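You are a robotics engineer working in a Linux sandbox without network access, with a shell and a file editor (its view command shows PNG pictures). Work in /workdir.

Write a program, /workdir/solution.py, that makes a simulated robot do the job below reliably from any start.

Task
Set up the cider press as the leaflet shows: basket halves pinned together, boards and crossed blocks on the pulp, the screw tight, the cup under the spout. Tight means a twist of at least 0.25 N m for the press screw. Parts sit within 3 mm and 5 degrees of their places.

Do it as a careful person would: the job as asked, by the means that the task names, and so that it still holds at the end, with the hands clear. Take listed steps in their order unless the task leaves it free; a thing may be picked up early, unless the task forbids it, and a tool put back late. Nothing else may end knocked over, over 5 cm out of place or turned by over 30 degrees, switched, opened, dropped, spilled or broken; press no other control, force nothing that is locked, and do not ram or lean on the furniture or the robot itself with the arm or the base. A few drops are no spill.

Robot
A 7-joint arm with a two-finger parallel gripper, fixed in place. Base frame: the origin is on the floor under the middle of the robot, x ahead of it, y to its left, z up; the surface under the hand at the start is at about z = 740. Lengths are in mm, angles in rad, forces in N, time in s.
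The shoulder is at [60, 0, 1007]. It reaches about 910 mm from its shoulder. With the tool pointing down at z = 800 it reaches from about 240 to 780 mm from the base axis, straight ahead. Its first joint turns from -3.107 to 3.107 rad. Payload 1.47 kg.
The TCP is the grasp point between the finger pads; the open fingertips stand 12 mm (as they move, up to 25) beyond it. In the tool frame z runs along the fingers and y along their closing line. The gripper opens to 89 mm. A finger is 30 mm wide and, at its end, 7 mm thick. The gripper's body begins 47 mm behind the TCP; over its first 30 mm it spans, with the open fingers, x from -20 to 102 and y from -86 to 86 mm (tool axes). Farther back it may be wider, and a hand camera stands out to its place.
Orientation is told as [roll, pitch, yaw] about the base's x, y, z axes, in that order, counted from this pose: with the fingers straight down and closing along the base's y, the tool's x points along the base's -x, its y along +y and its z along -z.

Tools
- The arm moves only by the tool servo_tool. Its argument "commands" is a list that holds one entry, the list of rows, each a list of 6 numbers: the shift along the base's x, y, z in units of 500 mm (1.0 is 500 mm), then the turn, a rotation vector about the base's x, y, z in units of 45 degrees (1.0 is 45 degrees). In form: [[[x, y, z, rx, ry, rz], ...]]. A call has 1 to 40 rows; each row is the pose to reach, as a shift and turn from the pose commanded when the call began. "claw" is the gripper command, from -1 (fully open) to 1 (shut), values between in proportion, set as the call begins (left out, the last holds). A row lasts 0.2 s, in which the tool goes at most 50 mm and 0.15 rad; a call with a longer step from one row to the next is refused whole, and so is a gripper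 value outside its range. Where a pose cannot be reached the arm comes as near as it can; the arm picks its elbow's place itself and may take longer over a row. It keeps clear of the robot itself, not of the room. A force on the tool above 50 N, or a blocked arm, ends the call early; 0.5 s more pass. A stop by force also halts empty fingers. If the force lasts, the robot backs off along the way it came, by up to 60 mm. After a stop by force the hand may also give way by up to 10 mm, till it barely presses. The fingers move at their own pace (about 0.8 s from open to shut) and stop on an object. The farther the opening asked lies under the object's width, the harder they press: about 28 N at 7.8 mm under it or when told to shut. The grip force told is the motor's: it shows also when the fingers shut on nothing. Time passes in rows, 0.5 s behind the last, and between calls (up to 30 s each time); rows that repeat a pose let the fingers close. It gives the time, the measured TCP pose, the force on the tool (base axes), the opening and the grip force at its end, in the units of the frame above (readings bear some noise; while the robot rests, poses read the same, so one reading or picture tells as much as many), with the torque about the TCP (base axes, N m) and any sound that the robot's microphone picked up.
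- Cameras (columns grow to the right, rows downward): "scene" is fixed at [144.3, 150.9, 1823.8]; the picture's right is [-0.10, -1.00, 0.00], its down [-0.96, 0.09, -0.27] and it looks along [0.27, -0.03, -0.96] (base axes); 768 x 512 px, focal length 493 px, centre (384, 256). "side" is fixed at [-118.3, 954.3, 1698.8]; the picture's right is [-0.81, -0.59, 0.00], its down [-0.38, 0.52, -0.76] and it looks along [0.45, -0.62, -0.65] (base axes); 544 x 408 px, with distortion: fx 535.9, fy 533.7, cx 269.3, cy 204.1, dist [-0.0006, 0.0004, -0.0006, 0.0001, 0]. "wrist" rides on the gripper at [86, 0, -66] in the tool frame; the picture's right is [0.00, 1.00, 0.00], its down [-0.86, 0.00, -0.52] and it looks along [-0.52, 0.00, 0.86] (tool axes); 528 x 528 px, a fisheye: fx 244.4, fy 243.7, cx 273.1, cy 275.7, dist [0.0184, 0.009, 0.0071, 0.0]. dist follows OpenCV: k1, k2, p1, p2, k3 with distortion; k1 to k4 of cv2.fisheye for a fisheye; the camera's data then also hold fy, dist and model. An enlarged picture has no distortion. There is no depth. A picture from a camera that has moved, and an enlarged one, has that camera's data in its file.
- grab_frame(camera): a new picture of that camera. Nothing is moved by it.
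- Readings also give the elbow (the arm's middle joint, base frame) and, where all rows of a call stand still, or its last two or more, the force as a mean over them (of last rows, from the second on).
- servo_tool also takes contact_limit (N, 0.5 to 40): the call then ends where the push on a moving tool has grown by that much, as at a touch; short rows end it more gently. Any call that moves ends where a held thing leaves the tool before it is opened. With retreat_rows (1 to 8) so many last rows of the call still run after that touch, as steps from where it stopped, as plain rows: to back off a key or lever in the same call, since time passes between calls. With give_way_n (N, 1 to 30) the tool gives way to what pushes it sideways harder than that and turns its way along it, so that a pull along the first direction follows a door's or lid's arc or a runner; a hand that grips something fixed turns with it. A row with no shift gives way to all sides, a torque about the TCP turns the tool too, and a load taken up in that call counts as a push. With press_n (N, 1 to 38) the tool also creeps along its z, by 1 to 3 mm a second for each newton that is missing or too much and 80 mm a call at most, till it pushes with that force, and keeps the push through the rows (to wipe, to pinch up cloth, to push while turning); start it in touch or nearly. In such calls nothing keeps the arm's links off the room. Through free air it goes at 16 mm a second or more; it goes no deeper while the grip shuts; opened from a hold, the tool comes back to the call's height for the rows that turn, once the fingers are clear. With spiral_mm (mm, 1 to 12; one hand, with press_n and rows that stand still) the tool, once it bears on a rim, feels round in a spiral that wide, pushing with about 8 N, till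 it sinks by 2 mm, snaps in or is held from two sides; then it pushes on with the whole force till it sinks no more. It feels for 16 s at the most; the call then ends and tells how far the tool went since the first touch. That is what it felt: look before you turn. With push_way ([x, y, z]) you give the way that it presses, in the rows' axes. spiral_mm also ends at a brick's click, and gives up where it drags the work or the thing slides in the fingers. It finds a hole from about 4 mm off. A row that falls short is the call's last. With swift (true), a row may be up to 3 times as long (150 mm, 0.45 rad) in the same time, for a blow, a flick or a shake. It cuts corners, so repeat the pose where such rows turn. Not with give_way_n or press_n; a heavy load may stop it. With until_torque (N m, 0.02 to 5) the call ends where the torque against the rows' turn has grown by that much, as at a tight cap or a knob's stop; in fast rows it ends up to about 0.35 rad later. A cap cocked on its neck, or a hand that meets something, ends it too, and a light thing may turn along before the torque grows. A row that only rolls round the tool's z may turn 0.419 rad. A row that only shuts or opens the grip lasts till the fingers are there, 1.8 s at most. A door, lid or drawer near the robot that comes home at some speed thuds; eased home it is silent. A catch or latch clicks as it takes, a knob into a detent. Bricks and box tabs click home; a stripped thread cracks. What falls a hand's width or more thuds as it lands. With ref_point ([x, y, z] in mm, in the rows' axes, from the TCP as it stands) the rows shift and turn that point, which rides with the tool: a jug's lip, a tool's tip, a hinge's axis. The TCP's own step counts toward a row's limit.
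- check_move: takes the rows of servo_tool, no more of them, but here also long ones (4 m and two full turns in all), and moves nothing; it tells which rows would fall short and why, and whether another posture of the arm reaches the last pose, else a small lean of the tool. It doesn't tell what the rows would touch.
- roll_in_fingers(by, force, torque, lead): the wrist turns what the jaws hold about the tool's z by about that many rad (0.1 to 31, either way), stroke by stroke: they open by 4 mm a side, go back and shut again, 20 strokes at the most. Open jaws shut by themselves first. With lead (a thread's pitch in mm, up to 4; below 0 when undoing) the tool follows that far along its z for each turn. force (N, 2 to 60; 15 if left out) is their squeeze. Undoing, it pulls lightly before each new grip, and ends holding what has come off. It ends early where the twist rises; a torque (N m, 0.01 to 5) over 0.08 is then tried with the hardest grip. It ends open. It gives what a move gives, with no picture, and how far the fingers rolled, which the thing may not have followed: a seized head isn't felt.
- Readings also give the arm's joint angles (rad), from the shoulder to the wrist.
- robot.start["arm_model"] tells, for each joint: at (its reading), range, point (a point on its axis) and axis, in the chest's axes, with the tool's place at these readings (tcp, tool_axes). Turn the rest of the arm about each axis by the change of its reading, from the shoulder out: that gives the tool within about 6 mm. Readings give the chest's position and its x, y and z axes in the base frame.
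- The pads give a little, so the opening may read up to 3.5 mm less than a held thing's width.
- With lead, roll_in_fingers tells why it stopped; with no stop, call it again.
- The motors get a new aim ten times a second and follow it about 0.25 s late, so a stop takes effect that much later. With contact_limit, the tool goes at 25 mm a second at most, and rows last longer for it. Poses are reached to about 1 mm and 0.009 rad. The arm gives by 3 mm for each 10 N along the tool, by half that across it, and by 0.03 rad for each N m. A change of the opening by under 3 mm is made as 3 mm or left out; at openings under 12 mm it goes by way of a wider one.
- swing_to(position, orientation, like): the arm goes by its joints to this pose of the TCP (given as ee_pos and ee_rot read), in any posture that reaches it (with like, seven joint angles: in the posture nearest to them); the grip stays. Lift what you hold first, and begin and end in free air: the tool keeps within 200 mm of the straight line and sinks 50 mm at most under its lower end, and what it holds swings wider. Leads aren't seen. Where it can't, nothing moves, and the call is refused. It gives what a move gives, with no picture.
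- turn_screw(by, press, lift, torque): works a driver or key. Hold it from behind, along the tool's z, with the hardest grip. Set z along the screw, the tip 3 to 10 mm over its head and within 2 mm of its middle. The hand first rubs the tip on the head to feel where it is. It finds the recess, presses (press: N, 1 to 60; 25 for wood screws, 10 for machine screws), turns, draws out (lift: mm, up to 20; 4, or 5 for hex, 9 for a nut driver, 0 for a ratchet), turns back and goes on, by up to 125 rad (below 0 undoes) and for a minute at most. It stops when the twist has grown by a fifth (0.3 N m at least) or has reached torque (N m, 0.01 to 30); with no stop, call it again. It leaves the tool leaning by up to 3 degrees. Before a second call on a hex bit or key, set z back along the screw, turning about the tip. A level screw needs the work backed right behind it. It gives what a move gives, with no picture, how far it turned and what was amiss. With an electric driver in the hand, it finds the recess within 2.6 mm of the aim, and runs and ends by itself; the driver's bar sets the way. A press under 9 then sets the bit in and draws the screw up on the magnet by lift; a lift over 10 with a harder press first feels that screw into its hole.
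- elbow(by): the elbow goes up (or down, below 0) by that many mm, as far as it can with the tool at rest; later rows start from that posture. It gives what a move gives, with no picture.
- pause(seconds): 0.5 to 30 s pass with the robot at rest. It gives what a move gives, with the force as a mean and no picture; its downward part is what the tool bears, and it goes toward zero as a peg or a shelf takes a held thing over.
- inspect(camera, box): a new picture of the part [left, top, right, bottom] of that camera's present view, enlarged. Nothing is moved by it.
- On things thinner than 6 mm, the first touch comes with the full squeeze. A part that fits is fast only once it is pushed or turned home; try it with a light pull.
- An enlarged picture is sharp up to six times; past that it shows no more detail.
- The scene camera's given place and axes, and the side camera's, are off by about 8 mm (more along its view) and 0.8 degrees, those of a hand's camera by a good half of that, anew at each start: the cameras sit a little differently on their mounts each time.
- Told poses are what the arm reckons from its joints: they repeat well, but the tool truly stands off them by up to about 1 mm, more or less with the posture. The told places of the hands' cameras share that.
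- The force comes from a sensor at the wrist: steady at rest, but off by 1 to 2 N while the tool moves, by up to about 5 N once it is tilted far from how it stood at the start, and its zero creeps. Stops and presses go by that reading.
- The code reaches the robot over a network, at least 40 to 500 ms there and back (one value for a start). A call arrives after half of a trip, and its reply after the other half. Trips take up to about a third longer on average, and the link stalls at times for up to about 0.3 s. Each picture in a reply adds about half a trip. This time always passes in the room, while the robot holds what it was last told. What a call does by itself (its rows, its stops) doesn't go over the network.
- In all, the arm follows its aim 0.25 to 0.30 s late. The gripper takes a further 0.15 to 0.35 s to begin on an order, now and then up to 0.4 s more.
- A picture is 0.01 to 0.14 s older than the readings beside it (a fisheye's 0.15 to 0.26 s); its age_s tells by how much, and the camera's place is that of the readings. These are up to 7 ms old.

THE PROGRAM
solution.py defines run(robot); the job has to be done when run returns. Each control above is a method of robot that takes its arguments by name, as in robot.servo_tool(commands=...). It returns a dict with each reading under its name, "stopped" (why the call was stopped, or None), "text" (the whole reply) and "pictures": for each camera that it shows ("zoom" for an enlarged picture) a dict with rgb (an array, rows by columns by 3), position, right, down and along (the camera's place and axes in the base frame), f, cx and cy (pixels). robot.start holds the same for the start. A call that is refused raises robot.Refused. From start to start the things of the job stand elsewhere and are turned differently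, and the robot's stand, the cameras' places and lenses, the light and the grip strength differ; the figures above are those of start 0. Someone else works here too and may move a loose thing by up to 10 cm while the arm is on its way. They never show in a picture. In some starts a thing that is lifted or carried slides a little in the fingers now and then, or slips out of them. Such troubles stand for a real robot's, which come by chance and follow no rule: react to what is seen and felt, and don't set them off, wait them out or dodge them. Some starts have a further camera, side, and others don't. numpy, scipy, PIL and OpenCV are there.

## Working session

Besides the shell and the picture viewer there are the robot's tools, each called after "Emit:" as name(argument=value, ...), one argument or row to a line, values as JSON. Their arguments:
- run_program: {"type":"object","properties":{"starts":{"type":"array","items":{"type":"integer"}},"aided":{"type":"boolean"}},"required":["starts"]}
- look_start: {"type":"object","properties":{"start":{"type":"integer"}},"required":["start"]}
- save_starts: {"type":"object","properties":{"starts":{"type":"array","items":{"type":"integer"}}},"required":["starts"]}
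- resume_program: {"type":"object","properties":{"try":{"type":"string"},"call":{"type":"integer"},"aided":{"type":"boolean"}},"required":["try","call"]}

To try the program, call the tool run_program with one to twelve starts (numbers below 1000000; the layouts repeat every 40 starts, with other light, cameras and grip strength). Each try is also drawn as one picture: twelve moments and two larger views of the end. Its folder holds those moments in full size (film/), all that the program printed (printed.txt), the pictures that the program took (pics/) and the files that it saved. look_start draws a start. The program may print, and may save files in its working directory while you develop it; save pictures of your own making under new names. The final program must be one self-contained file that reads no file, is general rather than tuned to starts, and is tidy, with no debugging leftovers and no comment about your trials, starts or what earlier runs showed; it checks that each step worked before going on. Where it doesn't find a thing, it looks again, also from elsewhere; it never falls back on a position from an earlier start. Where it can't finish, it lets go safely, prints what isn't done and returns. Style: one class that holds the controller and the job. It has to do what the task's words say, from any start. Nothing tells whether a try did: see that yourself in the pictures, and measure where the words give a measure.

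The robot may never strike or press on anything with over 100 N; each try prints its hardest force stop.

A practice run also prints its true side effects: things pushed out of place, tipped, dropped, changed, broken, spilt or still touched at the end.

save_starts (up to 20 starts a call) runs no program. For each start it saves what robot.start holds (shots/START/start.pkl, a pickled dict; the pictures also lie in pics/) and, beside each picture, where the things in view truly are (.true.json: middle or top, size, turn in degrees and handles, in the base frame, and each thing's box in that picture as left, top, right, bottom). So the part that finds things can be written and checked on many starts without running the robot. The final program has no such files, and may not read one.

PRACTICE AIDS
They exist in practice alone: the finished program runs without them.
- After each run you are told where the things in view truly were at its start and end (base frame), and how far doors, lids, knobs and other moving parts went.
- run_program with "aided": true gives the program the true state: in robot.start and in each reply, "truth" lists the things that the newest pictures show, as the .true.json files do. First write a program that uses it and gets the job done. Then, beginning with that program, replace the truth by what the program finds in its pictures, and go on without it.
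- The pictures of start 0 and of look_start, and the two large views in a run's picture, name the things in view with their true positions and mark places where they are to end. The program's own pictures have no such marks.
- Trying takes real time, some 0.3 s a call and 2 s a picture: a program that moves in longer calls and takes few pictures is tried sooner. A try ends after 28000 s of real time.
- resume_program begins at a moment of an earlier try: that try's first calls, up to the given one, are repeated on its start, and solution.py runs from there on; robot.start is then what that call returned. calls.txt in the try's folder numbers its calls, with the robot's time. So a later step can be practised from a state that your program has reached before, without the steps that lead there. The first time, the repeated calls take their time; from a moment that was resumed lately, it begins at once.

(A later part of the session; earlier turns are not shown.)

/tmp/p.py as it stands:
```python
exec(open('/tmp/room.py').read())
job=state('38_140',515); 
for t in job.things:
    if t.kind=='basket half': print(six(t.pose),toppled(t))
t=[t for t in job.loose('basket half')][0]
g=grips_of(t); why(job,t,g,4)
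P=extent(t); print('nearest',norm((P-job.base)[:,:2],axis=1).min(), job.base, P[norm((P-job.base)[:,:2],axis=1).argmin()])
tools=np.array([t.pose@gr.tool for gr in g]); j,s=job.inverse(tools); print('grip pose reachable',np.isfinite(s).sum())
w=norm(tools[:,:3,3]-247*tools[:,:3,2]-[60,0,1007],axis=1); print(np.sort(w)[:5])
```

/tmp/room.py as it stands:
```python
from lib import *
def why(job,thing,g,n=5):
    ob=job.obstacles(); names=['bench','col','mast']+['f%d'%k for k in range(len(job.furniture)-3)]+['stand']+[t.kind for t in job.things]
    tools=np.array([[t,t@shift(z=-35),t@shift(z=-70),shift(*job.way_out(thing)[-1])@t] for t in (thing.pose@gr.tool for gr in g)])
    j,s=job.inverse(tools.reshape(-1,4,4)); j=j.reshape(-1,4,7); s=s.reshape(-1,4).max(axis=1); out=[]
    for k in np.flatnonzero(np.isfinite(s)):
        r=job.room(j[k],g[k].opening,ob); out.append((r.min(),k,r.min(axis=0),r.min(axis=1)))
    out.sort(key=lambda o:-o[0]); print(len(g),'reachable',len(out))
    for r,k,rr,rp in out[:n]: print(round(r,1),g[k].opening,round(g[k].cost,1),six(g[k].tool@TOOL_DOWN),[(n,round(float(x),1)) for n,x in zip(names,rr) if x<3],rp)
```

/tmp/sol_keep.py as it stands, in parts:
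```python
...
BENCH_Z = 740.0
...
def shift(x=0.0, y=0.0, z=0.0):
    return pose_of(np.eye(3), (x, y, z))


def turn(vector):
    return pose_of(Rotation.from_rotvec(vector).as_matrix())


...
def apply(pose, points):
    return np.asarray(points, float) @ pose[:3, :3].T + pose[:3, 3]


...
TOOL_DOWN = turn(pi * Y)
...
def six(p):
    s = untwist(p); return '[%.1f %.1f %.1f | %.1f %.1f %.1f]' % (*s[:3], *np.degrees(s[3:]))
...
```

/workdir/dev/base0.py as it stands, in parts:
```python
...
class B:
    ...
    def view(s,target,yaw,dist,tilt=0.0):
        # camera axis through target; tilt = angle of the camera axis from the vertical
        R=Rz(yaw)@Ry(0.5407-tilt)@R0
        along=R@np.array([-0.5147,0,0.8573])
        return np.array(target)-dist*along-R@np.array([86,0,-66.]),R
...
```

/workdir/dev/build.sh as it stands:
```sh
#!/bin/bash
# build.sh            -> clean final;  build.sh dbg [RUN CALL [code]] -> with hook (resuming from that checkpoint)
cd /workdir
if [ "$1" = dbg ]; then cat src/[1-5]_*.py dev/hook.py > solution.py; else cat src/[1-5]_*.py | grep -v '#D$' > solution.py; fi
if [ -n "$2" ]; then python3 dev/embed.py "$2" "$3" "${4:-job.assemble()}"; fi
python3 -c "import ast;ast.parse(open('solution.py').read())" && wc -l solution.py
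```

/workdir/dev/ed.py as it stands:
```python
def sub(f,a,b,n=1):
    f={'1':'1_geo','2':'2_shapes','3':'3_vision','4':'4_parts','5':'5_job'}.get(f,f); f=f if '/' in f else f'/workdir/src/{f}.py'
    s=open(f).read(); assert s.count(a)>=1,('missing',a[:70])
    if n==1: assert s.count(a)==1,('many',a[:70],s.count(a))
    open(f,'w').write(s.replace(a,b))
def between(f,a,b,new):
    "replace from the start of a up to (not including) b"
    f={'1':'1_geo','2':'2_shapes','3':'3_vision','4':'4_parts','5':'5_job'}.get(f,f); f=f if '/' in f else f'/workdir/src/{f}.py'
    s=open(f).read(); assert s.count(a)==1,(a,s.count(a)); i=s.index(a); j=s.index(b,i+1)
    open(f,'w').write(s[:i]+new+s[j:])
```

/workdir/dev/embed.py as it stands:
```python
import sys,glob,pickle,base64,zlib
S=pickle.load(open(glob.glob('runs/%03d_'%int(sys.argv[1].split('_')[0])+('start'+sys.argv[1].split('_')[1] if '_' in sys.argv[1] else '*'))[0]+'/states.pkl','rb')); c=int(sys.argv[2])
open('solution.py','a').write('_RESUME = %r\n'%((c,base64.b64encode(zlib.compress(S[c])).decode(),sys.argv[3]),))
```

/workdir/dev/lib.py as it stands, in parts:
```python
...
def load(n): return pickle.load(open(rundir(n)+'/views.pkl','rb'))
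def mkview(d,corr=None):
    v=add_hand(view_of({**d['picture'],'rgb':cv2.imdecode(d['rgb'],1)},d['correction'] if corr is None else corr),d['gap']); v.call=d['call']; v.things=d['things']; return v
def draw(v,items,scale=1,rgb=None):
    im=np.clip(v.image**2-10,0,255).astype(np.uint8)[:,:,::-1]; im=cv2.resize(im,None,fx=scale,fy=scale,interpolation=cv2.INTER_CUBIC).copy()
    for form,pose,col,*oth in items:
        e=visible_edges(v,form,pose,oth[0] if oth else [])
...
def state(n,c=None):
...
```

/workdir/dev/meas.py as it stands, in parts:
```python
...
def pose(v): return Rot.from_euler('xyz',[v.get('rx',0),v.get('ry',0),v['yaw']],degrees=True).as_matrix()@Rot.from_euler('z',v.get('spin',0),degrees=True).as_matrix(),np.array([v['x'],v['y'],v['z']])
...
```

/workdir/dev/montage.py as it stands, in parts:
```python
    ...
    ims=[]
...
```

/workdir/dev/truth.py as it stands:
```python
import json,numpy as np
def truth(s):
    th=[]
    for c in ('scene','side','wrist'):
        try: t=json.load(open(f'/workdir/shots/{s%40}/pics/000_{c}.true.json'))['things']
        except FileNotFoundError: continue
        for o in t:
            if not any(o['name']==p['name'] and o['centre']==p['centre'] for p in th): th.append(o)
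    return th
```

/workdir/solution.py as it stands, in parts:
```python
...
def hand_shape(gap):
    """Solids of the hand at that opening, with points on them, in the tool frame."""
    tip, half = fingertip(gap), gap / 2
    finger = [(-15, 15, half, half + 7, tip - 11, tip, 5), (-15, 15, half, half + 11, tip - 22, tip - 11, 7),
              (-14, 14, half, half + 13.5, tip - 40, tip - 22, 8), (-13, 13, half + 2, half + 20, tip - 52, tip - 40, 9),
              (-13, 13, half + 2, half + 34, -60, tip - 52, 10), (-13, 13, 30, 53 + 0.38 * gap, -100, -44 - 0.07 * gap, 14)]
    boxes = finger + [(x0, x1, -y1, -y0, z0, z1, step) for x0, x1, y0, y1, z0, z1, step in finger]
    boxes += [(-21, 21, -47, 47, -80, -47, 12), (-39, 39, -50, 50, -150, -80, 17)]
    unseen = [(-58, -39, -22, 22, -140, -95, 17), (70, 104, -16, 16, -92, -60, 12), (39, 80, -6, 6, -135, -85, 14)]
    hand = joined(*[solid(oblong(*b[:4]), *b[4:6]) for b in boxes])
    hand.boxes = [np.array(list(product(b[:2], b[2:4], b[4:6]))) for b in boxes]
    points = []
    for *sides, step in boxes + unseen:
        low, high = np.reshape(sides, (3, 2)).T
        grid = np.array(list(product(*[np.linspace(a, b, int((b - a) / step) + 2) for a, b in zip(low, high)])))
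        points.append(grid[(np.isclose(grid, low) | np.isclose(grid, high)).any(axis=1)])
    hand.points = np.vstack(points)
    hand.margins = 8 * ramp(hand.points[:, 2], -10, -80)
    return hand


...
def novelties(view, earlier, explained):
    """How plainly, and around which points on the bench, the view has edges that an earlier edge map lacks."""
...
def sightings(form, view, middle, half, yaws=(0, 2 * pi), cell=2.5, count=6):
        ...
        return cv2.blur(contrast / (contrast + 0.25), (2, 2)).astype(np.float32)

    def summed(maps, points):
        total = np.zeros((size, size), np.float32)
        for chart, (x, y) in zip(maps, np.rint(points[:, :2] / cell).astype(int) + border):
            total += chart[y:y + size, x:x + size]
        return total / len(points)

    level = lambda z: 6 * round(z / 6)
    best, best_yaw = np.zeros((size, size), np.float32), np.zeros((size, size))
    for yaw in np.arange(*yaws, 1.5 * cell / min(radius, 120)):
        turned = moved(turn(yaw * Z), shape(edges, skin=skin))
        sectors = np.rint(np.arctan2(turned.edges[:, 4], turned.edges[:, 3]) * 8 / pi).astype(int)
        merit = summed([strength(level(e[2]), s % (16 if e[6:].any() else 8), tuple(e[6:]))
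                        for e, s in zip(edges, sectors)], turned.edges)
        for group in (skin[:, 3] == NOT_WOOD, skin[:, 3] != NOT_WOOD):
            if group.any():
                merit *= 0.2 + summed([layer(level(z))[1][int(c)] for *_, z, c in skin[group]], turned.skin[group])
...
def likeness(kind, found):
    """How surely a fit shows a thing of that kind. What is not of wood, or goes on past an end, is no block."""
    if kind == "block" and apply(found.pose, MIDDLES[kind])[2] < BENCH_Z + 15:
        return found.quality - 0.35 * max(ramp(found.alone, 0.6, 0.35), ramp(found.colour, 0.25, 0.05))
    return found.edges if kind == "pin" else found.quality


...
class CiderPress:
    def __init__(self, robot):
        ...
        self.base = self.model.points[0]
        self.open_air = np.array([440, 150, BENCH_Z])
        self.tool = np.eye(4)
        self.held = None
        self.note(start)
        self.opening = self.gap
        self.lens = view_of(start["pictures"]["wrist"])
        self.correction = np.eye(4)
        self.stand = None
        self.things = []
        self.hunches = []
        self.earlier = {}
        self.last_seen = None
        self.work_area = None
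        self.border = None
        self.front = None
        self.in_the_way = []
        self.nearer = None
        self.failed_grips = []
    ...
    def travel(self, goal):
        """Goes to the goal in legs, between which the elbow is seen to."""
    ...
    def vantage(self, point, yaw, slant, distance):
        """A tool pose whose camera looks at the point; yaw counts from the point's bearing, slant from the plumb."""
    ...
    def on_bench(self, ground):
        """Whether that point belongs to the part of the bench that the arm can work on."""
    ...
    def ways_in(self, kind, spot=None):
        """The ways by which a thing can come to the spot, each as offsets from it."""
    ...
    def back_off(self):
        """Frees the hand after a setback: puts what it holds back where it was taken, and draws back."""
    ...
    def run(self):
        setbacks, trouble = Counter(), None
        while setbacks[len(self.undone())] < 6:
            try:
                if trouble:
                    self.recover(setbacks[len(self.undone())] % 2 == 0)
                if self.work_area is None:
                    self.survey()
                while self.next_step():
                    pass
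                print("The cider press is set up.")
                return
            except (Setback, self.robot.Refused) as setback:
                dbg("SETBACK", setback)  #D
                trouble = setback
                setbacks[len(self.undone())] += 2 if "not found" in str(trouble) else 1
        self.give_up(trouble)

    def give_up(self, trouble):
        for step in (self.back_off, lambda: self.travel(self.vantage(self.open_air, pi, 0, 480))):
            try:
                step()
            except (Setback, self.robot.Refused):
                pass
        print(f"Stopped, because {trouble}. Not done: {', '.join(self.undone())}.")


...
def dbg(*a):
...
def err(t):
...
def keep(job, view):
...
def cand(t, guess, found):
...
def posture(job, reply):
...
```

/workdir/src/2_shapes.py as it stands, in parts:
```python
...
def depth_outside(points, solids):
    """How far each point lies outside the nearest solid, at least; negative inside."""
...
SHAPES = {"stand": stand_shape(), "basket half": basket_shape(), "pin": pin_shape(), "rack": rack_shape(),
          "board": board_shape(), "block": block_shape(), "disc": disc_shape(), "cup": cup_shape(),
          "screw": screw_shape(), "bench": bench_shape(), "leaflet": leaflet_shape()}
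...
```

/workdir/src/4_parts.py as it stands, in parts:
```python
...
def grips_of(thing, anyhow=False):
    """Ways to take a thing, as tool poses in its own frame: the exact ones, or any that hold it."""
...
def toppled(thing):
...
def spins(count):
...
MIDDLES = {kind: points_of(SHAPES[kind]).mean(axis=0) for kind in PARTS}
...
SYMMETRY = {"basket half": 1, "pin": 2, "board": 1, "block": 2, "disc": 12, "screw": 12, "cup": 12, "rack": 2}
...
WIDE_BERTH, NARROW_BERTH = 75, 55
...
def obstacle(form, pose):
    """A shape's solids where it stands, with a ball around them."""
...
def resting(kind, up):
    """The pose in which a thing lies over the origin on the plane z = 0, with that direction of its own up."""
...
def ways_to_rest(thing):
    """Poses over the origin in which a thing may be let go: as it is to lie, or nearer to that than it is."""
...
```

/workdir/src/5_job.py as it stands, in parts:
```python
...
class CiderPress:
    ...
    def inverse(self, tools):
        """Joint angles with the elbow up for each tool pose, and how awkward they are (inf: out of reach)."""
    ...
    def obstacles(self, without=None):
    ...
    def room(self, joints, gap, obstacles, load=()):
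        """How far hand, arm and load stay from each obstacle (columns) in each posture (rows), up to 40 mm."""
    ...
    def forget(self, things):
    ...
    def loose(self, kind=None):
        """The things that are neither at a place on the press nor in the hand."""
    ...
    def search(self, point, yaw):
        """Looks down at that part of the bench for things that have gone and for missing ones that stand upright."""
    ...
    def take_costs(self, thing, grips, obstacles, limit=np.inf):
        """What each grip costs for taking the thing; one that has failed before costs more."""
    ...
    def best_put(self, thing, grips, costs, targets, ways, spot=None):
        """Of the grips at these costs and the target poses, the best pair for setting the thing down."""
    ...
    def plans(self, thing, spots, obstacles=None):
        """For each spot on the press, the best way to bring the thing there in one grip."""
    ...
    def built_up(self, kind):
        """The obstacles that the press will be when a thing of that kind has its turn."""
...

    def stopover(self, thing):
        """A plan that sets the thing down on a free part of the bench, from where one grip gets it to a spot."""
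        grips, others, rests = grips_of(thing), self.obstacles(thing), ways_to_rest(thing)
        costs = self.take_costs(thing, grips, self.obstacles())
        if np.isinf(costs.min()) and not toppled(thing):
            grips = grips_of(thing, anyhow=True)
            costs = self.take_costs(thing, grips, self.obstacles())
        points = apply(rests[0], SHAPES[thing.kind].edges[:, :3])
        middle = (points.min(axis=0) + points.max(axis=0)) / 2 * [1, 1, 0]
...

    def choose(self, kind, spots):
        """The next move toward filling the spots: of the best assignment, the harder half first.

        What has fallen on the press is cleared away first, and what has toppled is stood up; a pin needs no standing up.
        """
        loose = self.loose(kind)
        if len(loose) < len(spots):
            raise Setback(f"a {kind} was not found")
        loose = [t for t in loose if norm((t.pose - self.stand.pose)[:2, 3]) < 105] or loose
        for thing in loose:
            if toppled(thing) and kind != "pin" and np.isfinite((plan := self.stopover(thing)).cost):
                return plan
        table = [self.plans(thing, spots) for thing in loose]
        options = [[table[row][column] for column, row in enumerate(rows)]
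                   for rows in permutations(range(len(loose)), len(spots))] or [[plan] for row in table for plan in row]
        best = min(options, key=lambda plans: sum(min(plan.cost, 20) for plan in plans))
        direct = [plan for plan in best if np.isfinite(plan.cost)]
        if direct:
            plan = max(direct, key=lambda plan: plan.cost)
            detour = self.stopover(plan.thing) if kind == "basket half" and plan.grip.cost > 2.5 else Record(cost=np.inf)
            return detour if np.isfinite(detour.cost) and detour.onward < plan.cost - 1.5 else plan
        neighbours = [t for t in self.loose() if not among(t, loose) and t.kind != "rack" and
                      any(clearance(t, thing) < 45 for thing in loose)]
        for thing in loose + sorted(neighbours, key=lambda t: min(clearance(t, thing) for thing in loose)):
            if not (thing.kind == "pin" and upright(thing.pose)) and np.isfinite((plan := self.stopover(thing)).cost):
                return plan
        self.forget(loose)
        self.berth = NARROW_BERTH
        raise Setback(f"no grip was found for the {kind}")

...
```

```bash
cd /workdir/dev; export OMP_NUM_THREADS=1; sed -i "s/job.loose('basket half')\]\[0\]/job.loose('basket half')][1]/" /tmp/p.py; cat >> /tmp/p.py <<'E'
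# pure kinematic reach of points on the half by tilt
for tilt in (40,50,60,70,80):
  best=0
  for r in range(760,900,5):
    for z in (812,):
        b=np.arctan2(467,700); p=job.base*[1,1,0]+[r*np.cos(b),r*np.sin(b),z]
        for yaw in (0,pi,pi/2):
            tool=shift(*p)@turn(b*Z)@turn(-radians(tilt)*Y)@turn(yaw*Z)@TOOL_DOWN
            if np.isfinite(job.inverse([tool])[1][0]): best=max(best,r)
  print(tilt,best)
E
PYTHONPATH=.:$PYTHONPATH python3 /tmp/p.py
```

```text
[639.7 280.3 740.0 | -0.0 0.0 89.8] False
[759.6 467.4 811.8 | 9.7 89.5 3.9] True
5760 reachable 374
5.7 21 2.4 [-11.3 -70.2 42.8 | 148.3 13.7 -91.0] [] [ 5.7  18.44 28.34 20.43]
5.7 21 2.4 [-11.3 -70.2 42.8 | 10.7 -116.6 6.6] [] [ 5.7   7.72 16.65 17.38]
5.6 21 1.7 [-6.9 -69.4 45.1 | 148.3 13.7 -91.0] [] [ 5.56 14.12 26.11 15.98]
5.6 21 1.7 [-6.9 -69.4 45.1 | 10.7 -116.6 6.6] [] [ 5.56  7.63 12.44 15.98]
nearest 801.0941654516926 [  60.1    0.2 1007. ] [755.17 398.49 791.77]
grip pose reachable 412
[589.13 589.13 589.53 589.53 589.95]
40 855
50 875
60 0
70 0
80 0
```

```bash
cd /workdir/dev; export OMP_NUM_THREADS=1; cat > /tmp/e.py <<'E'
from ed import *
between('5','''    def stopover(self, thing):''','''    def choose(self, kind, spots):''','''    def sites(self, radius, obstacles):
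        """The best free points in the work area for setting down a thing of that size."""
        grid = np.array([[x, y, BENCH_Z + 10] for x in range(-300, 800, 20) for y in range(-600, 900, 20)])
        grid = grid[depth_outside(grid, [self.work_area]) < -20]
        space = depth_outside(grid, [planes for body in obstacles[1:] for planes in body.solids]) - radius
        merit = np.minimum(space, 60) - 0.2 * np.abs(norm((grid - self.base)[:, :2], axis=1) - 450)
        merit += 0.3 * np.minimum(norm(grid - self.stand.pose[:3, 3], axis=1), 300)
        merit[space < 6] = -np.inf
        for _ in range(4):
            if np.isfinite(merit.max()):
                centre = grid[np.argmax(merit)]
                merit[norm(grid - centre, axis=1) < 70] = -np.inf
                yield centre

    def stopover(self, thing, as_it_lies=False):
        """A plan that sets the thing down on a free part of the bench, from where one grip gets it to a spot.

        What cannot be stood up from where it is can be brought to a better site as it lies.
        """
        kind, grips = thing.kind, grips_of(thing)
        rests = ways_to_rest(thing) + [resting(kind, thing.pose[2, :3])] * as_it_lies
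        costs = self.take_costs(thing, grips, self.obstacles())
        if np.isinf(costs.min()) and not toppled(thing):
            grips = grips_of(thing, anyhow=True)
            costs = self.take_costs(thing, grips, self.obstacles())
        points = apply(rests[0], SHAPES[kind].edges[:, :3])
        middle = (points.min(axis=0) + points.max(axis=0)) / 2 * [1, 1, 0]
        later = self.obstacles(thing) + self.built_up(kind)
        if self.nearer:
            later.append(obstacle(SHAPES["stand"], self.nearer.pose))
        spots = [spot for spot in self.spots(kind) if not spot.thing][-2:]
        for centre in self.sites(norm((points - middle)[:, :2], axis=1).max(), later):
            if np.isinf(costs.min()) or as_it_lies and norm((centre - apply(thing.pose, MIDDLES[kind]))[:2]) < 70:
                break
            options = []
            for spin in spins(8 if SYMMETRY[kind] < 3 or kind == "screw" or toppled(thing) else 1):
                site = shift(*centre[:2], BENCH_Z) @ spin @ shift(*-middle)
                there = Record(kind=kind, pose=site @ rests[0])
                plan = self.best_put(thing, grips, costs, [site @ rest for rest in rests], [40 * Z, 12 * Z])
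                if np.isfinite(plan.cost):
                    onward = self.plans(there, spots, later + [obstacle(SHAPES[kind], there.pose)])
                    plan.onward = min(option.cost for option in onward)
                    plan.cost += plan.onward
                    options.append(plan)
            best = min(options, key=lambda plan: plan.cost, default=Record(cost=np.inf))
            if np.isfinite(best.cost):
                return best
        return Record(cost=np.inf)

''')
sub('5','''        self.forget(loose)
        self.berth = NARROW_BERTH''','''        for thing in filter(toppled, loose):
            if np.isfinite((plan := self.stopover(thing, as_it_lies=True)).cost):
                return plan
        self.forget(loose)
        self.berth = NARROW_BERTH''')
E
PYTHONPATH=.:$PYTHONPATH python3 /tmp/e.py; grep -n "def choose" ../src/5_job.py; cat > /tmp/p.py <<'E'
exec(open('/tmp/room.py').read())
job=state('38_140',540); t0=time.time()
t=job.loose('basket half')[0]; print(six(t.pose))
print([c.round() for c in job.sites(95,job.obstacles(t))])
p=job.stopover(t,True); print(p.cost, time.time()-t0)
if np.isfinite(p.cost):
    print(six(p.grip.tool@TOOL_DOWN),six(p.target),p.target[2,:3]); t.pose=p.target
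    p=job.choose('basket half',[s for s in job.spots('basket half') if not s.thing]); print(p.cost,six(p.grip.tool@TOOL_DOWN),six(p.target),p.target[2,:3],time.time()-t0)
E
PYTHONPATH=.:$PYTHONPATH python3 /tmp/p.py
```

```text
887:    def choose(self, kind, spots):
[759.6 467.4 811.8 | 9.7 89.5 3.9]
[array([720., 340., 750.]), array([740., 420., 750.]), array([640., 340., 750.]), array([260., 740., 750.])]
7.745847268968546 5.8353962898254395
[3.0 -67.6 4.9 | 140.2 12.9 -101.9] [672.4 379.0 811.8 | 41.2 81.4 -28.5] [-0.99  0.15  0.  ]
9.90310916899238 [5.7 -67.1 19.6 | 100.6 9.3 -138.6] [673.3 325.1 762.2 | -15.6 9.0 0.0] [-0.15 -0.27  0.95] 14.027456045150757
```

```bash
cd /workdir; env -u OMP_NUM_THREADS nproc; for d in runs/038_*; do echo -n "$(basename $d|cut -c10-) $(tail -1 $d/dbg.txt); "; done; echo; ls -l --time-style=+%H:%M runs/038_start140/ runs/038_start96 | awk '{print $6,$7}' | tr '\n' ' '; awk '$1>=540 && $1<=583' runs/038_start126/dbg.txt | cut -c1-150 | head -40
```

```text
2
122 432 END time 905.0 real 837 cpu 58; 124 530 END time 1061.3 real 982 cpu 68; 125 463 END time 959.4 real 891 cpu 57; 126 689 END time 1349.0 real 1436 cpu 225; 127 554 END time 1403.7 real 1279 cpu 117; 128 482 END time 1083.2 real 1037 cpu 81; 140 1179 END time 3579.8 real 8823 cpu 6547; 143 502 END time 1071.0 real 1035 cpu 96; 148 571 END time 1254.0 real 1456 cpu 308; 187 540 END time 1122.8 real 1094 cpu 96; 212 510 END time 976.3 real 946 cpu 67; 96 440 END time 944.6 real 913 cpu 69; 
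    00:00 calls.txt 15:00 dbg.txt 15:02 film 00:00 film.png 15:00 lookouts.pkl 15:00 pics 15:00 printed.txt 12:33 solution.py 15:00 states.pkl 15:00 views.pkl       00:00 calls.txt 12:48 dbg.txt 12:48 film 00:00 film.png 12:48 lookouts.pkl 12:48 pics 12:48 printed.txt 12:32 solution.py 12:48 states.pkl 12:48 views.pkl 540    held 0.78 0.44 173 [-0.1 -0.1 0.1 | -0.1 -0.0 0.0] 52.0 T(-2.1 -0.4 4.5) M(1.6 0.2 2.2) tilt 4/0
540    short 79.4 [0.3 0.1 0.2] E(0.6 -4.9 -1.1) z241.4
542    held 0.72 0.44 173 [-0.2 0.0 0.0 | -0.0 0.0 0.0] 52.0 T(-2.5 0.1 4.5) M(1.6 0.2 2.1) tilt 3/0
543    stop stopped in row 15: the force on the tool changed b of 40 [-36.0 -0.0 -31.5 | 0.2 0.2 -0.0] [0.7 0.2 0.1]
544    held 0.77 0.44 173 [-0.2 0.1 0.0 | 0.1 -0.0 0.0] 52.0 T(-2.6 -0.5 4.6) M(1.6 0.2 2.1) tilt 3/0
544    short 79.2 [0.7 0.2 0.1] E(0.5 -5.3 -1.3) z241.2
546    held 0.76 0.44 173 [-0.1 -0.0 0.0 | -0.0 -0.0 0.0] 52.0 T(-3.0 0.3 4.3) M(1.6 0.2 2.1) tilt 4/0
547    stop stopped in row 15: the force on the tool changed b of 40 [-36.1 -0.5 -31.2 | 0.3 0.3 0.0] [ 0.7 -0.2  0.2]
548    held 0.78 0.46 173 [-0.1 0.0 0.1 | -0.0 -0.1 0.0] 52.0 T(-2.6 0.6 4.6) M(1.6 0.2 2.2) tilt 3/0
548    short 79.2 [ 0.7 -0.2  0.2] E(1.6 -5.1 -1.3) z241.2
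550    held 0.75 0.45 173 [-0.2 0.1 0.0 | 0.0 0.0 0.0] 52.0 T(-2.6 0.3 4.1) M(1.5 0.3 2.1) tilt 3/0
551    stop stopped in row 15: the force on the tool changed b of 40 [-35.9 -0.7 -31.1 | 0.3 -0.3 0.0] [ 0.8 -0.2  0.3]
552    held 0.78 0.45 173 [-0.1 0.1 0.0 | 0.0 -0.1 0.0] 52.0 T(-2.8 -0.4 4.8) M(1.5 0.3 2.2) tilt 4/1
552    short 79.1 [ 0.8 -0.2  0.3] E(0.6 -5.6 -1.4) z241.1
554    held 0.73 0.46 173 [-0.1 0.0 0.0 | -0.0 -0.0 0.0] 52.0 T(-2.9 -0.4 4.4) M(1.6 0.2 2.1) tilt 3/0
555    stop stopped in row 15: the force on the tool changed b of 40 [-36.5 0.5 -31.2 | -0.2 0.4 -0.2] [0.7 0.1 0.2]
556    held 0.79 0.46 173 [-0.1 0.0 0.1 | -0.0 -0.1 0.0] 52.0 T(-2.6 0.3 4.7) M(1.6 0.2 2.2) tilt 3/0
556    short 79.3 [0.7 0.1 0.2] E(1.4 -5.2 -1.2) z241.3
556 SETBACK the screw did not go down into its place
560    held 0.8 0.94 181 [-2.0 -0.0 3.4 | 0.1 -3.0 -0.1] 52.0 T(-6.0 -0.4 7.6) M(-2.6 -0.1 7.6) tilt 72/76
562    held 0.86 0.92 180 [-0.8 -0.0 0.7 | -0.0 -0.4 0.0] 52.0 T(-6.1 0.0 8.5) M(-3.8 -0.1 8.5) tilt 75/78
564    held 0.74 1.0 180 [0.4 0.0 -1.9 | 0.1 -0.8 -0.0] 52.0 T(-4.4 -0.5 7.1) M(-4.1 -0.2 7.2) tilt 78/78
564    short 0.5 [ 1.  -0.6  1.3] E(-0.5 -0.3 0.7) z6.1
567 missing []
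569    press 0.87 256 [0.1 -1.0 0.0 | -0.0 -0.0 -0.0]
570    press 0.87 255 [0.4 -0.1 0.0 | -0.0 -0.0 0.0]
570    review block 0.0 0 [0.0 0.0 0.0 | 0.0 -0.0 0.0] E(-1.0 -1.2 0.0) z185.0
570    review block 0.0 0 [0.0 0.0 0.0 | 0.0 -0.0 0.0] E(-0.7 0.5 0.0) z185.0
570    review disc 0.8 171 [0.0 -0.1 -0.0 | 0.0 0.0 0.0] E(-0.8 -0.2 0.0) z225.0
570 CHECKPOINT
570 grip screw [-4.1 -2.7 123.1 | 8.8 -29.1 32.9] 63 2.0 to [0.0 0.0 162.0 | 0.0 0.0 0.0] 
574    swing [-0.34  0.05  0.42 -0.02 -0.19  0.14  0.11] 51.59 None
576    track screw 0.91 0.73 156 [0.4 0.7 0.8 | 0.3 -0.1 -11.3]
578    track screw 0.89 0.64 164 [0.4 0.7 -0.4 | 0.3 -0.2 0.8]
581    track screw 0.83 0.54 151 [-0.4 -0.4 -0.6 | -0.2 0.3 -1.6]
581    bias 52.0 E(-0.7 -0.5 0.0) z4.7 
583    SLIP at [ 461.  278. 1141.] gap 0.0
583    TEXT heard: thud, thud
583 SETBACK the screw has slipped out
```

```bash
cd /workdir/dev; export OMP_NUM_THREADS=1; grep -h "identify basket half" ../runs/0[23]*/dbg.txt | python3 -c "
import sys,re
T=[];F=[]
for l in sys.stdin:
    m=re.search(r'\] ([\d.]+) (\d+) \[.*E\((\S+) (\S+) (\S+)\)',l)
    if m:
        e=sum(float(x)**2 for x in m.groups()[2:])**.5; (T if e<5 else F).append((float(m[1]),int(m[2]),round(e)))
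print(sorted(T)); print(len(F),sorted(F)[-12:])"; awk '$1>=505 && $1<=530' ../runs/038_start126/dbg.txt | cut -c1-150 | head -24
cat > /tmp/p.py <<'E'
from lib import *
D=load('38_126'); ims=[]
for d in D:
    if 505<d['call']<535 and any(h for *_,h in d['things']) and d['picture']['f']>300 and len(ims)<4:
        v=mkview(d); p=[p for k,p,h in d['things'] if h][0]; ims.append(cv2.resize(draw(v,[(SHAPES['screw'],p,(0,255,0))],1),(450,450)))
cv2.imwrite('/tmp/m1.png',np.hstack(ims))
E
PYTHONPATH=.:$PYTHONPATH python3 /tmp/p.py
```

```text
[(0.41, 1857, 1), (0.46, 1637, 4), (0.47, 1852, 1), (0.48, 1869, 0), (0.53, 1820, 1), (0.57, 1529, 1), (0.6, 1410, 2), (0.61, 1387, 2), (0.62, 1392, 2), (0.63, 2044, 1), (0.64, 1409, 2), (0.68, 1403, 2), (0.68, 1996, 1), (0.69, 2065, 1), (0.71, 1902, 2), (0.71, 2073, 1), (0.72, 1674, 1), (0.73, 1403, 2), (0.74, 1550, 1), (0.74, 2061, 1), (0.76, 1486, 1), (0.76, 2017, 1), (0.77, 1966, 1), (0.78, 1812, 1), (0.8, 2099, 1), (0.82, 1850, 1), (0.82, 1879, 1), (0.82, 2026, 1), (0.85, 1840, 2), (0.85, 1968, 1), (0.86, 1877, 1), (0.86, 1906, 1), (0.86, 1978, 2), (0.91, 2095, 1)]
72 [(0.3, 903, 85), (0.3, 1261, 292), (0.31, 595, 90), (0.31, 751, 227), (0.32, 713, 215), (0.32, 939, 54), (0.33, 436, 61), (0.33, 519, 237), (0.33, 963, 62), (0.44, 470, 53), (0.59, 1768, 12), (0.65, 1266, 12)]
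506    track screw 0.76 0.44 173 [1.2 2.0 0.5 | 1.2 -0.5 1.7]
508    track screw 0.81 0.79 158 [-0.8 -0.2 -0.2 | -0.2 0.4 -1.8]
511    track screw 0.77 1.0 174 [-0.5 -0.2 -0.2 | -0.1 0.2 12.9]
511    bias 52.0 E(-0.4 -0.0 0.7) z5.6 
515    held 0.77 0.41 172 [2.0 0.0 1.8 | -0.1 -0.4 0.1] 52.0 T(-2.9 0.1 5.1) M(1.7 0.1 2.1) tilt 4/0
516    press 0.83 19 [1.7 0.4 -0.0 | -0.0 0.0 -0.1]
518    held 0.77 0.43 173 [-0.2 0.1 0.0 | 0.0 -0.0 0.0] 52.0 T(-3.5 -0.1 4.3) M(1.6 0.2 2.2) tilt 3/0
519    stop stopped in row 15: the force on the tool changed b of 40 [-36.1 -0.5 -31.0 | -0.0 0.1 -0.4] [0.7 0.2 0.1]
520    held 0.79 0.44 173 [-0.2 -0.0 0.1 | -0.0 0.0 0.0] 52.0 T(-2.9 0.1 5.0) M(1.5 0.2 2.1) tilt 3/0
520    short 79.2 [0.7 0.2 0.1] E(1.2 -5.7 -1.3) z241.2
522    held 0.81 0.43 173 [-0.1 0.1 0.0 | 0.0 -0.1 0.0] 52.0 T(-3.0 0.6 4.3) M(1.6 0.2 2.2) tilt 4/0
523    stop stopped in row 16: the force on the tool changed b of 40 [-36.1 -0.0 -31.0 | 0.1 -0.0 -0.5] [ 0.5 -0.3  0.5]
524    held 0.77 0.45 173 [-0.0 -0.1 0.0 | -0.0 -0.1 0.0] 52.0 T(-2.9 -0.2 4.8) M(1.6 0.2 2.2) tilt 4/0
524    short 79.1 [ 0.5 -0.3  0.5] E(1.0 -5.6 -1.4) z241.1
526    held 0.72 0.45 173 [-0.2 0.0 0.1 | 0.0 0.0 0.0] 52.0 T(-2.9 -0.2 4.5) M(1.5 0.2 2.1) tilt 3/0
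527    stop stopped in row 15: the force on the tool changed b of 40 [-36.6 -0.8 -30.7 | -0.4 0.4 -0.1] [0.6 0.  0.4]
528    held 0.77 0.46 173 [-0.0 0.1 0.0 | -0.0 -0.0 0.0] 52.0 T(-2.9 0.5 4.9) M(1.7 0.2 2.2) tilt 3/0
528    short 79.2 [0.6 0.  0.4] E(1.6 -5.5 -1.3) z241.2
530    held 0.73 0.45 173 [-0.2 0.2 0.0 | 0.0 0.0 0.0] 52.0 T(-3.1 0.2 4.6) M(1.6 0.3 2.1) tilt 3/0
```

View /tmp/m1.png

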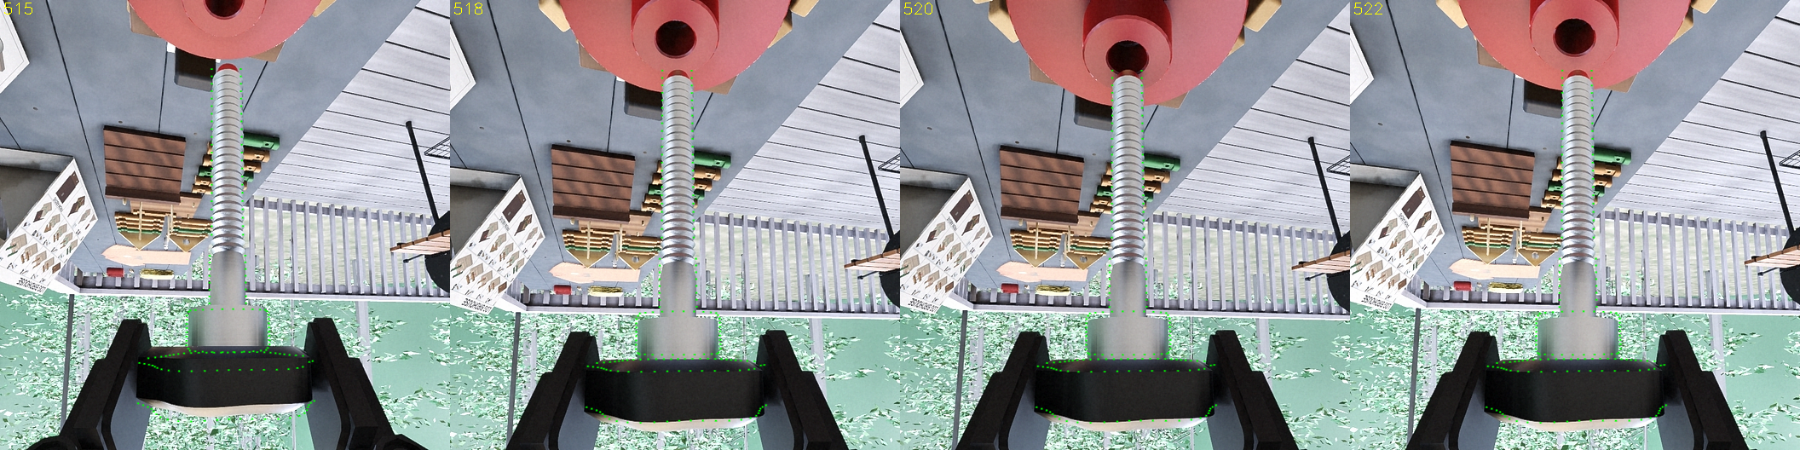

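```bash
cd /workdir/dev; export OMP_NUM_THREADS=1; cat > /tmp/e.py <<'E'
from ed import *
sub('4','''    return found.edges if kind == "pin" else found.quality
''','''    if kind == "basket half" and found.count > 1000:  # so many edges hardly match by chance
        return found.quality + 0.15
    return found.edges if kind == "pin" else found.quality
''')
sub('5','''        self.stand = None
        self.things = []''','''        self.stand = None
        self.ahead = X
        self.things = []''')
sub('3','''    level = lambda z: 6 * round(z / 6)
''','''    def level(z):
        return 6 * round(z / 6)

''')
E
PYTHONPATH=.:$PYTHONPATH python3 /tmp/e.py; cd ..; dev/build.sh; awk 'length>120 {print NR": "length}' solution.py | tr '\n' ' '; python3 -m pyflakes solution.py 2>&1 | head; ls runs/038_start96/film runs/038_start96/pics | head -30; ls runs/038_start96/pics | tail -4; cat runs/038_start96/printed.txt | head -5
```

```text
2103 solution.py
288: 121 289: 124 658: 122 782: 121 1165: 122 1326: 126 1409: 124 1425: 123 1663: 122 1696: 123 1750: 121 1766: 121 
python3.13: No module named pyflakes
runs/038_start96/film:
00_0s.png
01_40s.png
02_66s.png
03_109s.png
04_157s.png
05_207s.png
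06_293s.png
07_366s.png
08_510s.png
09_703s.png
10_842s.png
11_945s.png

runs/038_start96/pics:
000_scene.json
000_scene.png
000_side.json
000_side.png
000_wrist.json
000_wrist.png
006_wrist.json
006_wrist.png
007_zoom.json
007_zoom.png
009_zoom.json
009_zoom.png
014_zoom.json
014_zoom.png
019_zoom.json
491_wrist.json
491_wrist.png
492_zoom.json
492_zoom.png
The cider press is set up.
```

```bash
cd /workdir; awk 'length>120 {print NR": "$0}' solution.py; cat > /tmp/u.py <<'E'
import ast,re,collections
src=open('/workdir/solution.py').read(); t=ast.parse(src)
words=collections.Counter(re.findall(r'[A-Za-z_]\w*',src))
names=set()
for n in ast.walk(t):
    if isinstance(n,ast.FunctionDef): names.add(n.name)
    if isinstance(n,ast.Name) and isinstance(n.ctx,ast.Store): names.add(n.id)
    if isinstance(n,ast.Attribute) and isinstance(n.ctx,ast.Store): names.add(n.attr)
    if isinstance(n,ast.alias): names.add(n.asname or n.name)
print('once:',[n for n in names if words[n]==1])
loads={n.attr for n in ast.walk(t) if isinstance(n,ast.Attribute) and isinstance(n.ctx,ast.Load)}
print('attrs never read:',{n.attr for n in ast.walk(t) if isinstance(n,ast.Attribute) and isinstance(n.ctx,ast.Store)}-loads)
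for f in ast.walk(t):
    if isinstance(f,ast.FunctionDef):
        st={n.id for n in ast.walk(f) if isinstance(n,ast.Name) and isinstance(n.ctx,ast.Store)}|{a.arg for a in f.args.args}; ld={n.id for n in ast.walk(f) if isinstance(n,ast.Name) and isinstance(n.ctx,ast.Load)}
        if st-ld-{'_','self'}: print(f.name,st-ld-{'_','self'})
print([w for w in ('dbg','six(','err(','cand(','keep(','checkpoint','posture(','truth','open(') if re.search(r'(?<![A-Za-z_])'+re.escape(w),src)])
E
python3 /tmp/u.py; grep -n "#" solution.py | grep -v -- "-----" | cut -c1-150
```

```text
288:               (-14, 14, half, half + 13.5, tip - 40, tip - 22, 8), (-13, 13, half + 2, half + 20, tip - 52, tip - 40, 9),
289:               (-13, 13, half + 2, half + 34, -60, tip - 52, 10), (-13, 13, 30, 53 + 0.38 * gap, -100, -44 - 0.07 * gap, 14)]
658:         options = [pinches(apply(turn(a * Z), [66.8, 0, z]), a + pi / 2, 13, floor, [lean], cost + 0.6 * abs(a), (11, 16))
782:              "block": [((0, 0, 10), Y, 84)] + [((0, y, 10), *side) for y in (-32, 0, 32) for side in ((X, 22), (Z, 20))],
1165:             if np.isfinite(strain[0]) and from_mast > 125 and self.room(joints, self.gap, self.obstacles()).min() > least:
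1326:         """Takes note of a thing that was seen from the eye, or keeps it as a hunch. What was seen through it was not real."""
1409:         line = [ground + (eye - ground) * (BENCH_Z + z - ground[2]) / (eye - ground)[2] for z in (6, 30, 88, 165, 192, 215)]
1425:         return [(merit, ground, view.pose[:3, 3]) for merit, ground in novelties(view, earlier.edges, map(extent, shifted))
1663:             options = (self.best_put(thing, grips, costs, targets, ways, spot) for ways in self.ways_in(thing.kind, spot))
1696:         return [obstacle(SHAPES[name], self.stand.pose @ spot.pose) for name, spots in self.steps[:last] for spot in spots]
1750:         What has fallen on the press is cleared away first, and what has toppled is stood up; a pin needs no standing up.
1766:             detour = self.stopover(plan.thing) if kind == "basket half" and plan.grip.cost > 2.5 else Record(cost=np.inf)
once: ['__init__']
attrs never read: set()
best_put {'path'}
[]
23:Setback = RuntimeError  # raised where a step does not go as planned
79:# A shape has edges (point, direction, change of colour from left to right), convex solids,
80:# round shafts (their outline depends on the view) and skin (point, colour).
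737:    if kind == "basket half" and found.count > 1000:  # so many edges hardly match by chance
759:# For each kind: into how many turns it looks the same, and the offsets from its place by which it comes in.
768:# Lean, height, fingertip height and cost of grips whose pads span two staves of the basket, and touch no third.
769:# In the last two a half hangs askew.
772:# Where a toppled thing can be pinched (as grips_around takes it), and the tilt from which it falls upright.
795:# The mast on the robot's pedestal, from the first joint, and how far that joint may turn toward it.
798:# How far the forearm's axis keeps from things: as a rule, and where that leaves no grip.
992:            distances[:, -6:] += 1e9 * (body is self.mast)  # the arm keeps its links off the mast by itself
1612:                ways[:, :-1, :2] += (half.thing.pose - self.stand.pose)[:2, 3]  # past the rim, where that stands
1628:        if spot and thing.kind in ("board", "block", "disc") and norm(outward) > 600:  # leaned, it gets farther out
1636:        if thing.kind == "basket half":  # let go while tipped, it has to swing upright between the fingers
1638:        if spot and thing.kind == "pin":  # from over the basket the camera does not see the eyes
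1846:        if nudging:  # the view from above tells the better how far to shift it, the close one how far to turn it
```

```bash
cd /workdir/dev; export OMP_NUM_THREADS=1; cat > /tmp/e.py <<'E'
from ed import *
between('2','''    finger = [(-15, 15, half,''','''    boxes = finger + [''','''    finger = [(-15, 15, half, half + 7, tip - 11, tip, 5),
              (-15, 15, half, half + 11, tip - 22, tip - 11, 7),
              (-14, 14, half, half + 13.5, tip - 40, tip - 22, 8),
              (-13, 13, half + 2, half + 20, tip - 52, tip - 40, 9),
              (-13, 13, half + 2, half + 34, -60, tip - 52, 10),
              (-13, 13, 30, 53 + 0.38 * gap, -100, -44 - 0.07 * gap, 14)]
''')
sub('4','''13, floor, [lean], cost + 0.6 * abs(a), (11, 16))''','''13, floor, [lean],
                           cost + 0.6 * abs(a), (11, 16))''')
sub('4','''"block": [((0, 0, 10), Y, 84)] + [((0, y, 10)''','''"block": [((0, 0, 10), Y, 84)]
             + [((0, y, 10)''')
sub('5','''            if np.isfinite(strain[0]) and from_mast > 125 and self.room(joints, self.gap, self.obstacles()).min() > least:
''','''            if (np.isfinite(strain[0]) and from_mast > 125
                    and self.room(joints, self.gap, self.obstacles()).min() > least):
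''')
sub('5','''        """Takes note of a thing that was seen from the eye, or keeps it as a hunch. What was seen through it was not real."""''','''        """Takes note of a thing seen from the eye, or keeps it as a hunch. What was seen through it was not real."""''')
sub('5','''        line = [ground + (eye - ground) * (BENCH_Z + z - ground[2]) / (eye - ground)[2] for z in (6, 30, 88, 165, 192, 215)]
''','''        line = [ground + (eye - ground) * (BENCH_Z + z - ground[2]) / (eye - ground)[2]
                for z in (6, 30, 88, 165, 192, 215)]
''')
sub('5','''        return [(merit, ground, view.pose[:3, 3]) for merit, ground in novelties(view, earlier.edges, map(extent, shifted))
                if self.on_bench(ground)][:4]''','''        peaks = novelties(view, earlier.edges, map(extent, shifted))
        return [(merit, ground, view.pose[:3, 3]) for merit, ground in peaks if self.on_bench(ground)][:4]''')
sub('5','''targets, ways, spot) for ways in self.ways_in(thing.kind, spot))''','''targets, ways, spot)
                       for ways in self.ways_in(thing.kind, spot))''')
sub('5','''self.stand.pose @ spot.pose) for name, spots in self.steps[:last] for spot in spots]''','''self.stand.pose @ spot.pose)
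                for name, spots in self.steps[:last] for spot in spots]''')
sub('5','''What has fallen on the press is cleared away first, and what has toppled is stood up; a pin needs no standing up.''','''What has fallen on the press is cleared away first, and what has toppled, other than a pin, is stood up.''')
sub('5','''            detour = self.stopover(plan.thing) if kind == "basket half" and plan.grip.cost > 2.5 else Record(cost=np.inf)
            return detour if np.isfinite(detour.cost) and detour.onward < plan.cost - 1.5 else plan
''','''            if kind == "basket half" and plan.grip.cost > 2.5:
                detour = self.stopover(plan.thing)
                if np.isfinite(detour.cost) and detour.onward < plan.cost - 1.5:
                    return detour
            return plan
''')
sub('5','''            except (Setback, self.robot.Refused) as setback:
                dbg("SETBACK", setback)  #D
''','''            except (Setback, ValueError, self.robot.Refused) as setback:
                dbg("SETBACK", setback, traceback.format_exc() if isinstance(setback, ValueError) else "")  #D
''')
between('5','''    def give_up(self, trouble):''','''        print(f"Stopped, because''','''    def give_up(self, trouble):
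        """Lets go, takes the hand up out of the way, and tells what is not done."""
        with suppress(Setback, self.robot.Refused):
            self.back_off()
        with suppress(Setback, self.robot.Refused):
            self.travel(self.vantage(self.open_air, pi, 0, 480))
''')
E
PYTHONPATH=.:$PYTHONPATH python3 /tmp/e.py; cd ..; dev/build.sh; awk 'length>120 {print NR": "length}' solution.py; python3 /tmp/u.py; tail -32 solution.py; dev/build.sh dbg
```

```text
2115 solution.py
once: ['__init__']
attrs never read: set()
best_put {'path'}
[]
        """What the leaflet still asks for."""
        names = [kind for kind, spots in self.steps for spot in spots if not spot.thing]
        return names + ["tightening the screw"] * (not self.tight)

    def run(self):
        setbacks, trouble = Counter(), None
        while setbacks[len(self.undone())] < 6:
            try:
                if trouble:
                    self.recover(setbacks[len(self.undone())] % 2 == 0)
                if self.work_area is None:
                    self.survey()
                while self.next_step():
                    pass
                print("The cider press is set up.")
                return
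            except (Setback, ValueError, self.robot.Refused) as setback:
                trouble = setback
                setbacks[len(self.undone())] += 2 if "not found" in str(trouble) else 1
        self.give_up(trouble)

    def give_up(self, trouble):
        """Lets go, takes the hand up out of the way, and tells what is not done."""
        with suppress(Setback, self.robot.Refused):
            self.back_off()
        with suppress(Setback, self.robot.Refused):
            self.travel(self.vantage(self.open_air, pi, 0, 480))
        print(f"Stopped, because {trouble}. Not done: {', '.join(self.undone())}.")


def run(robot):
    CiderPress(robot).run()
2226 solution.py
```

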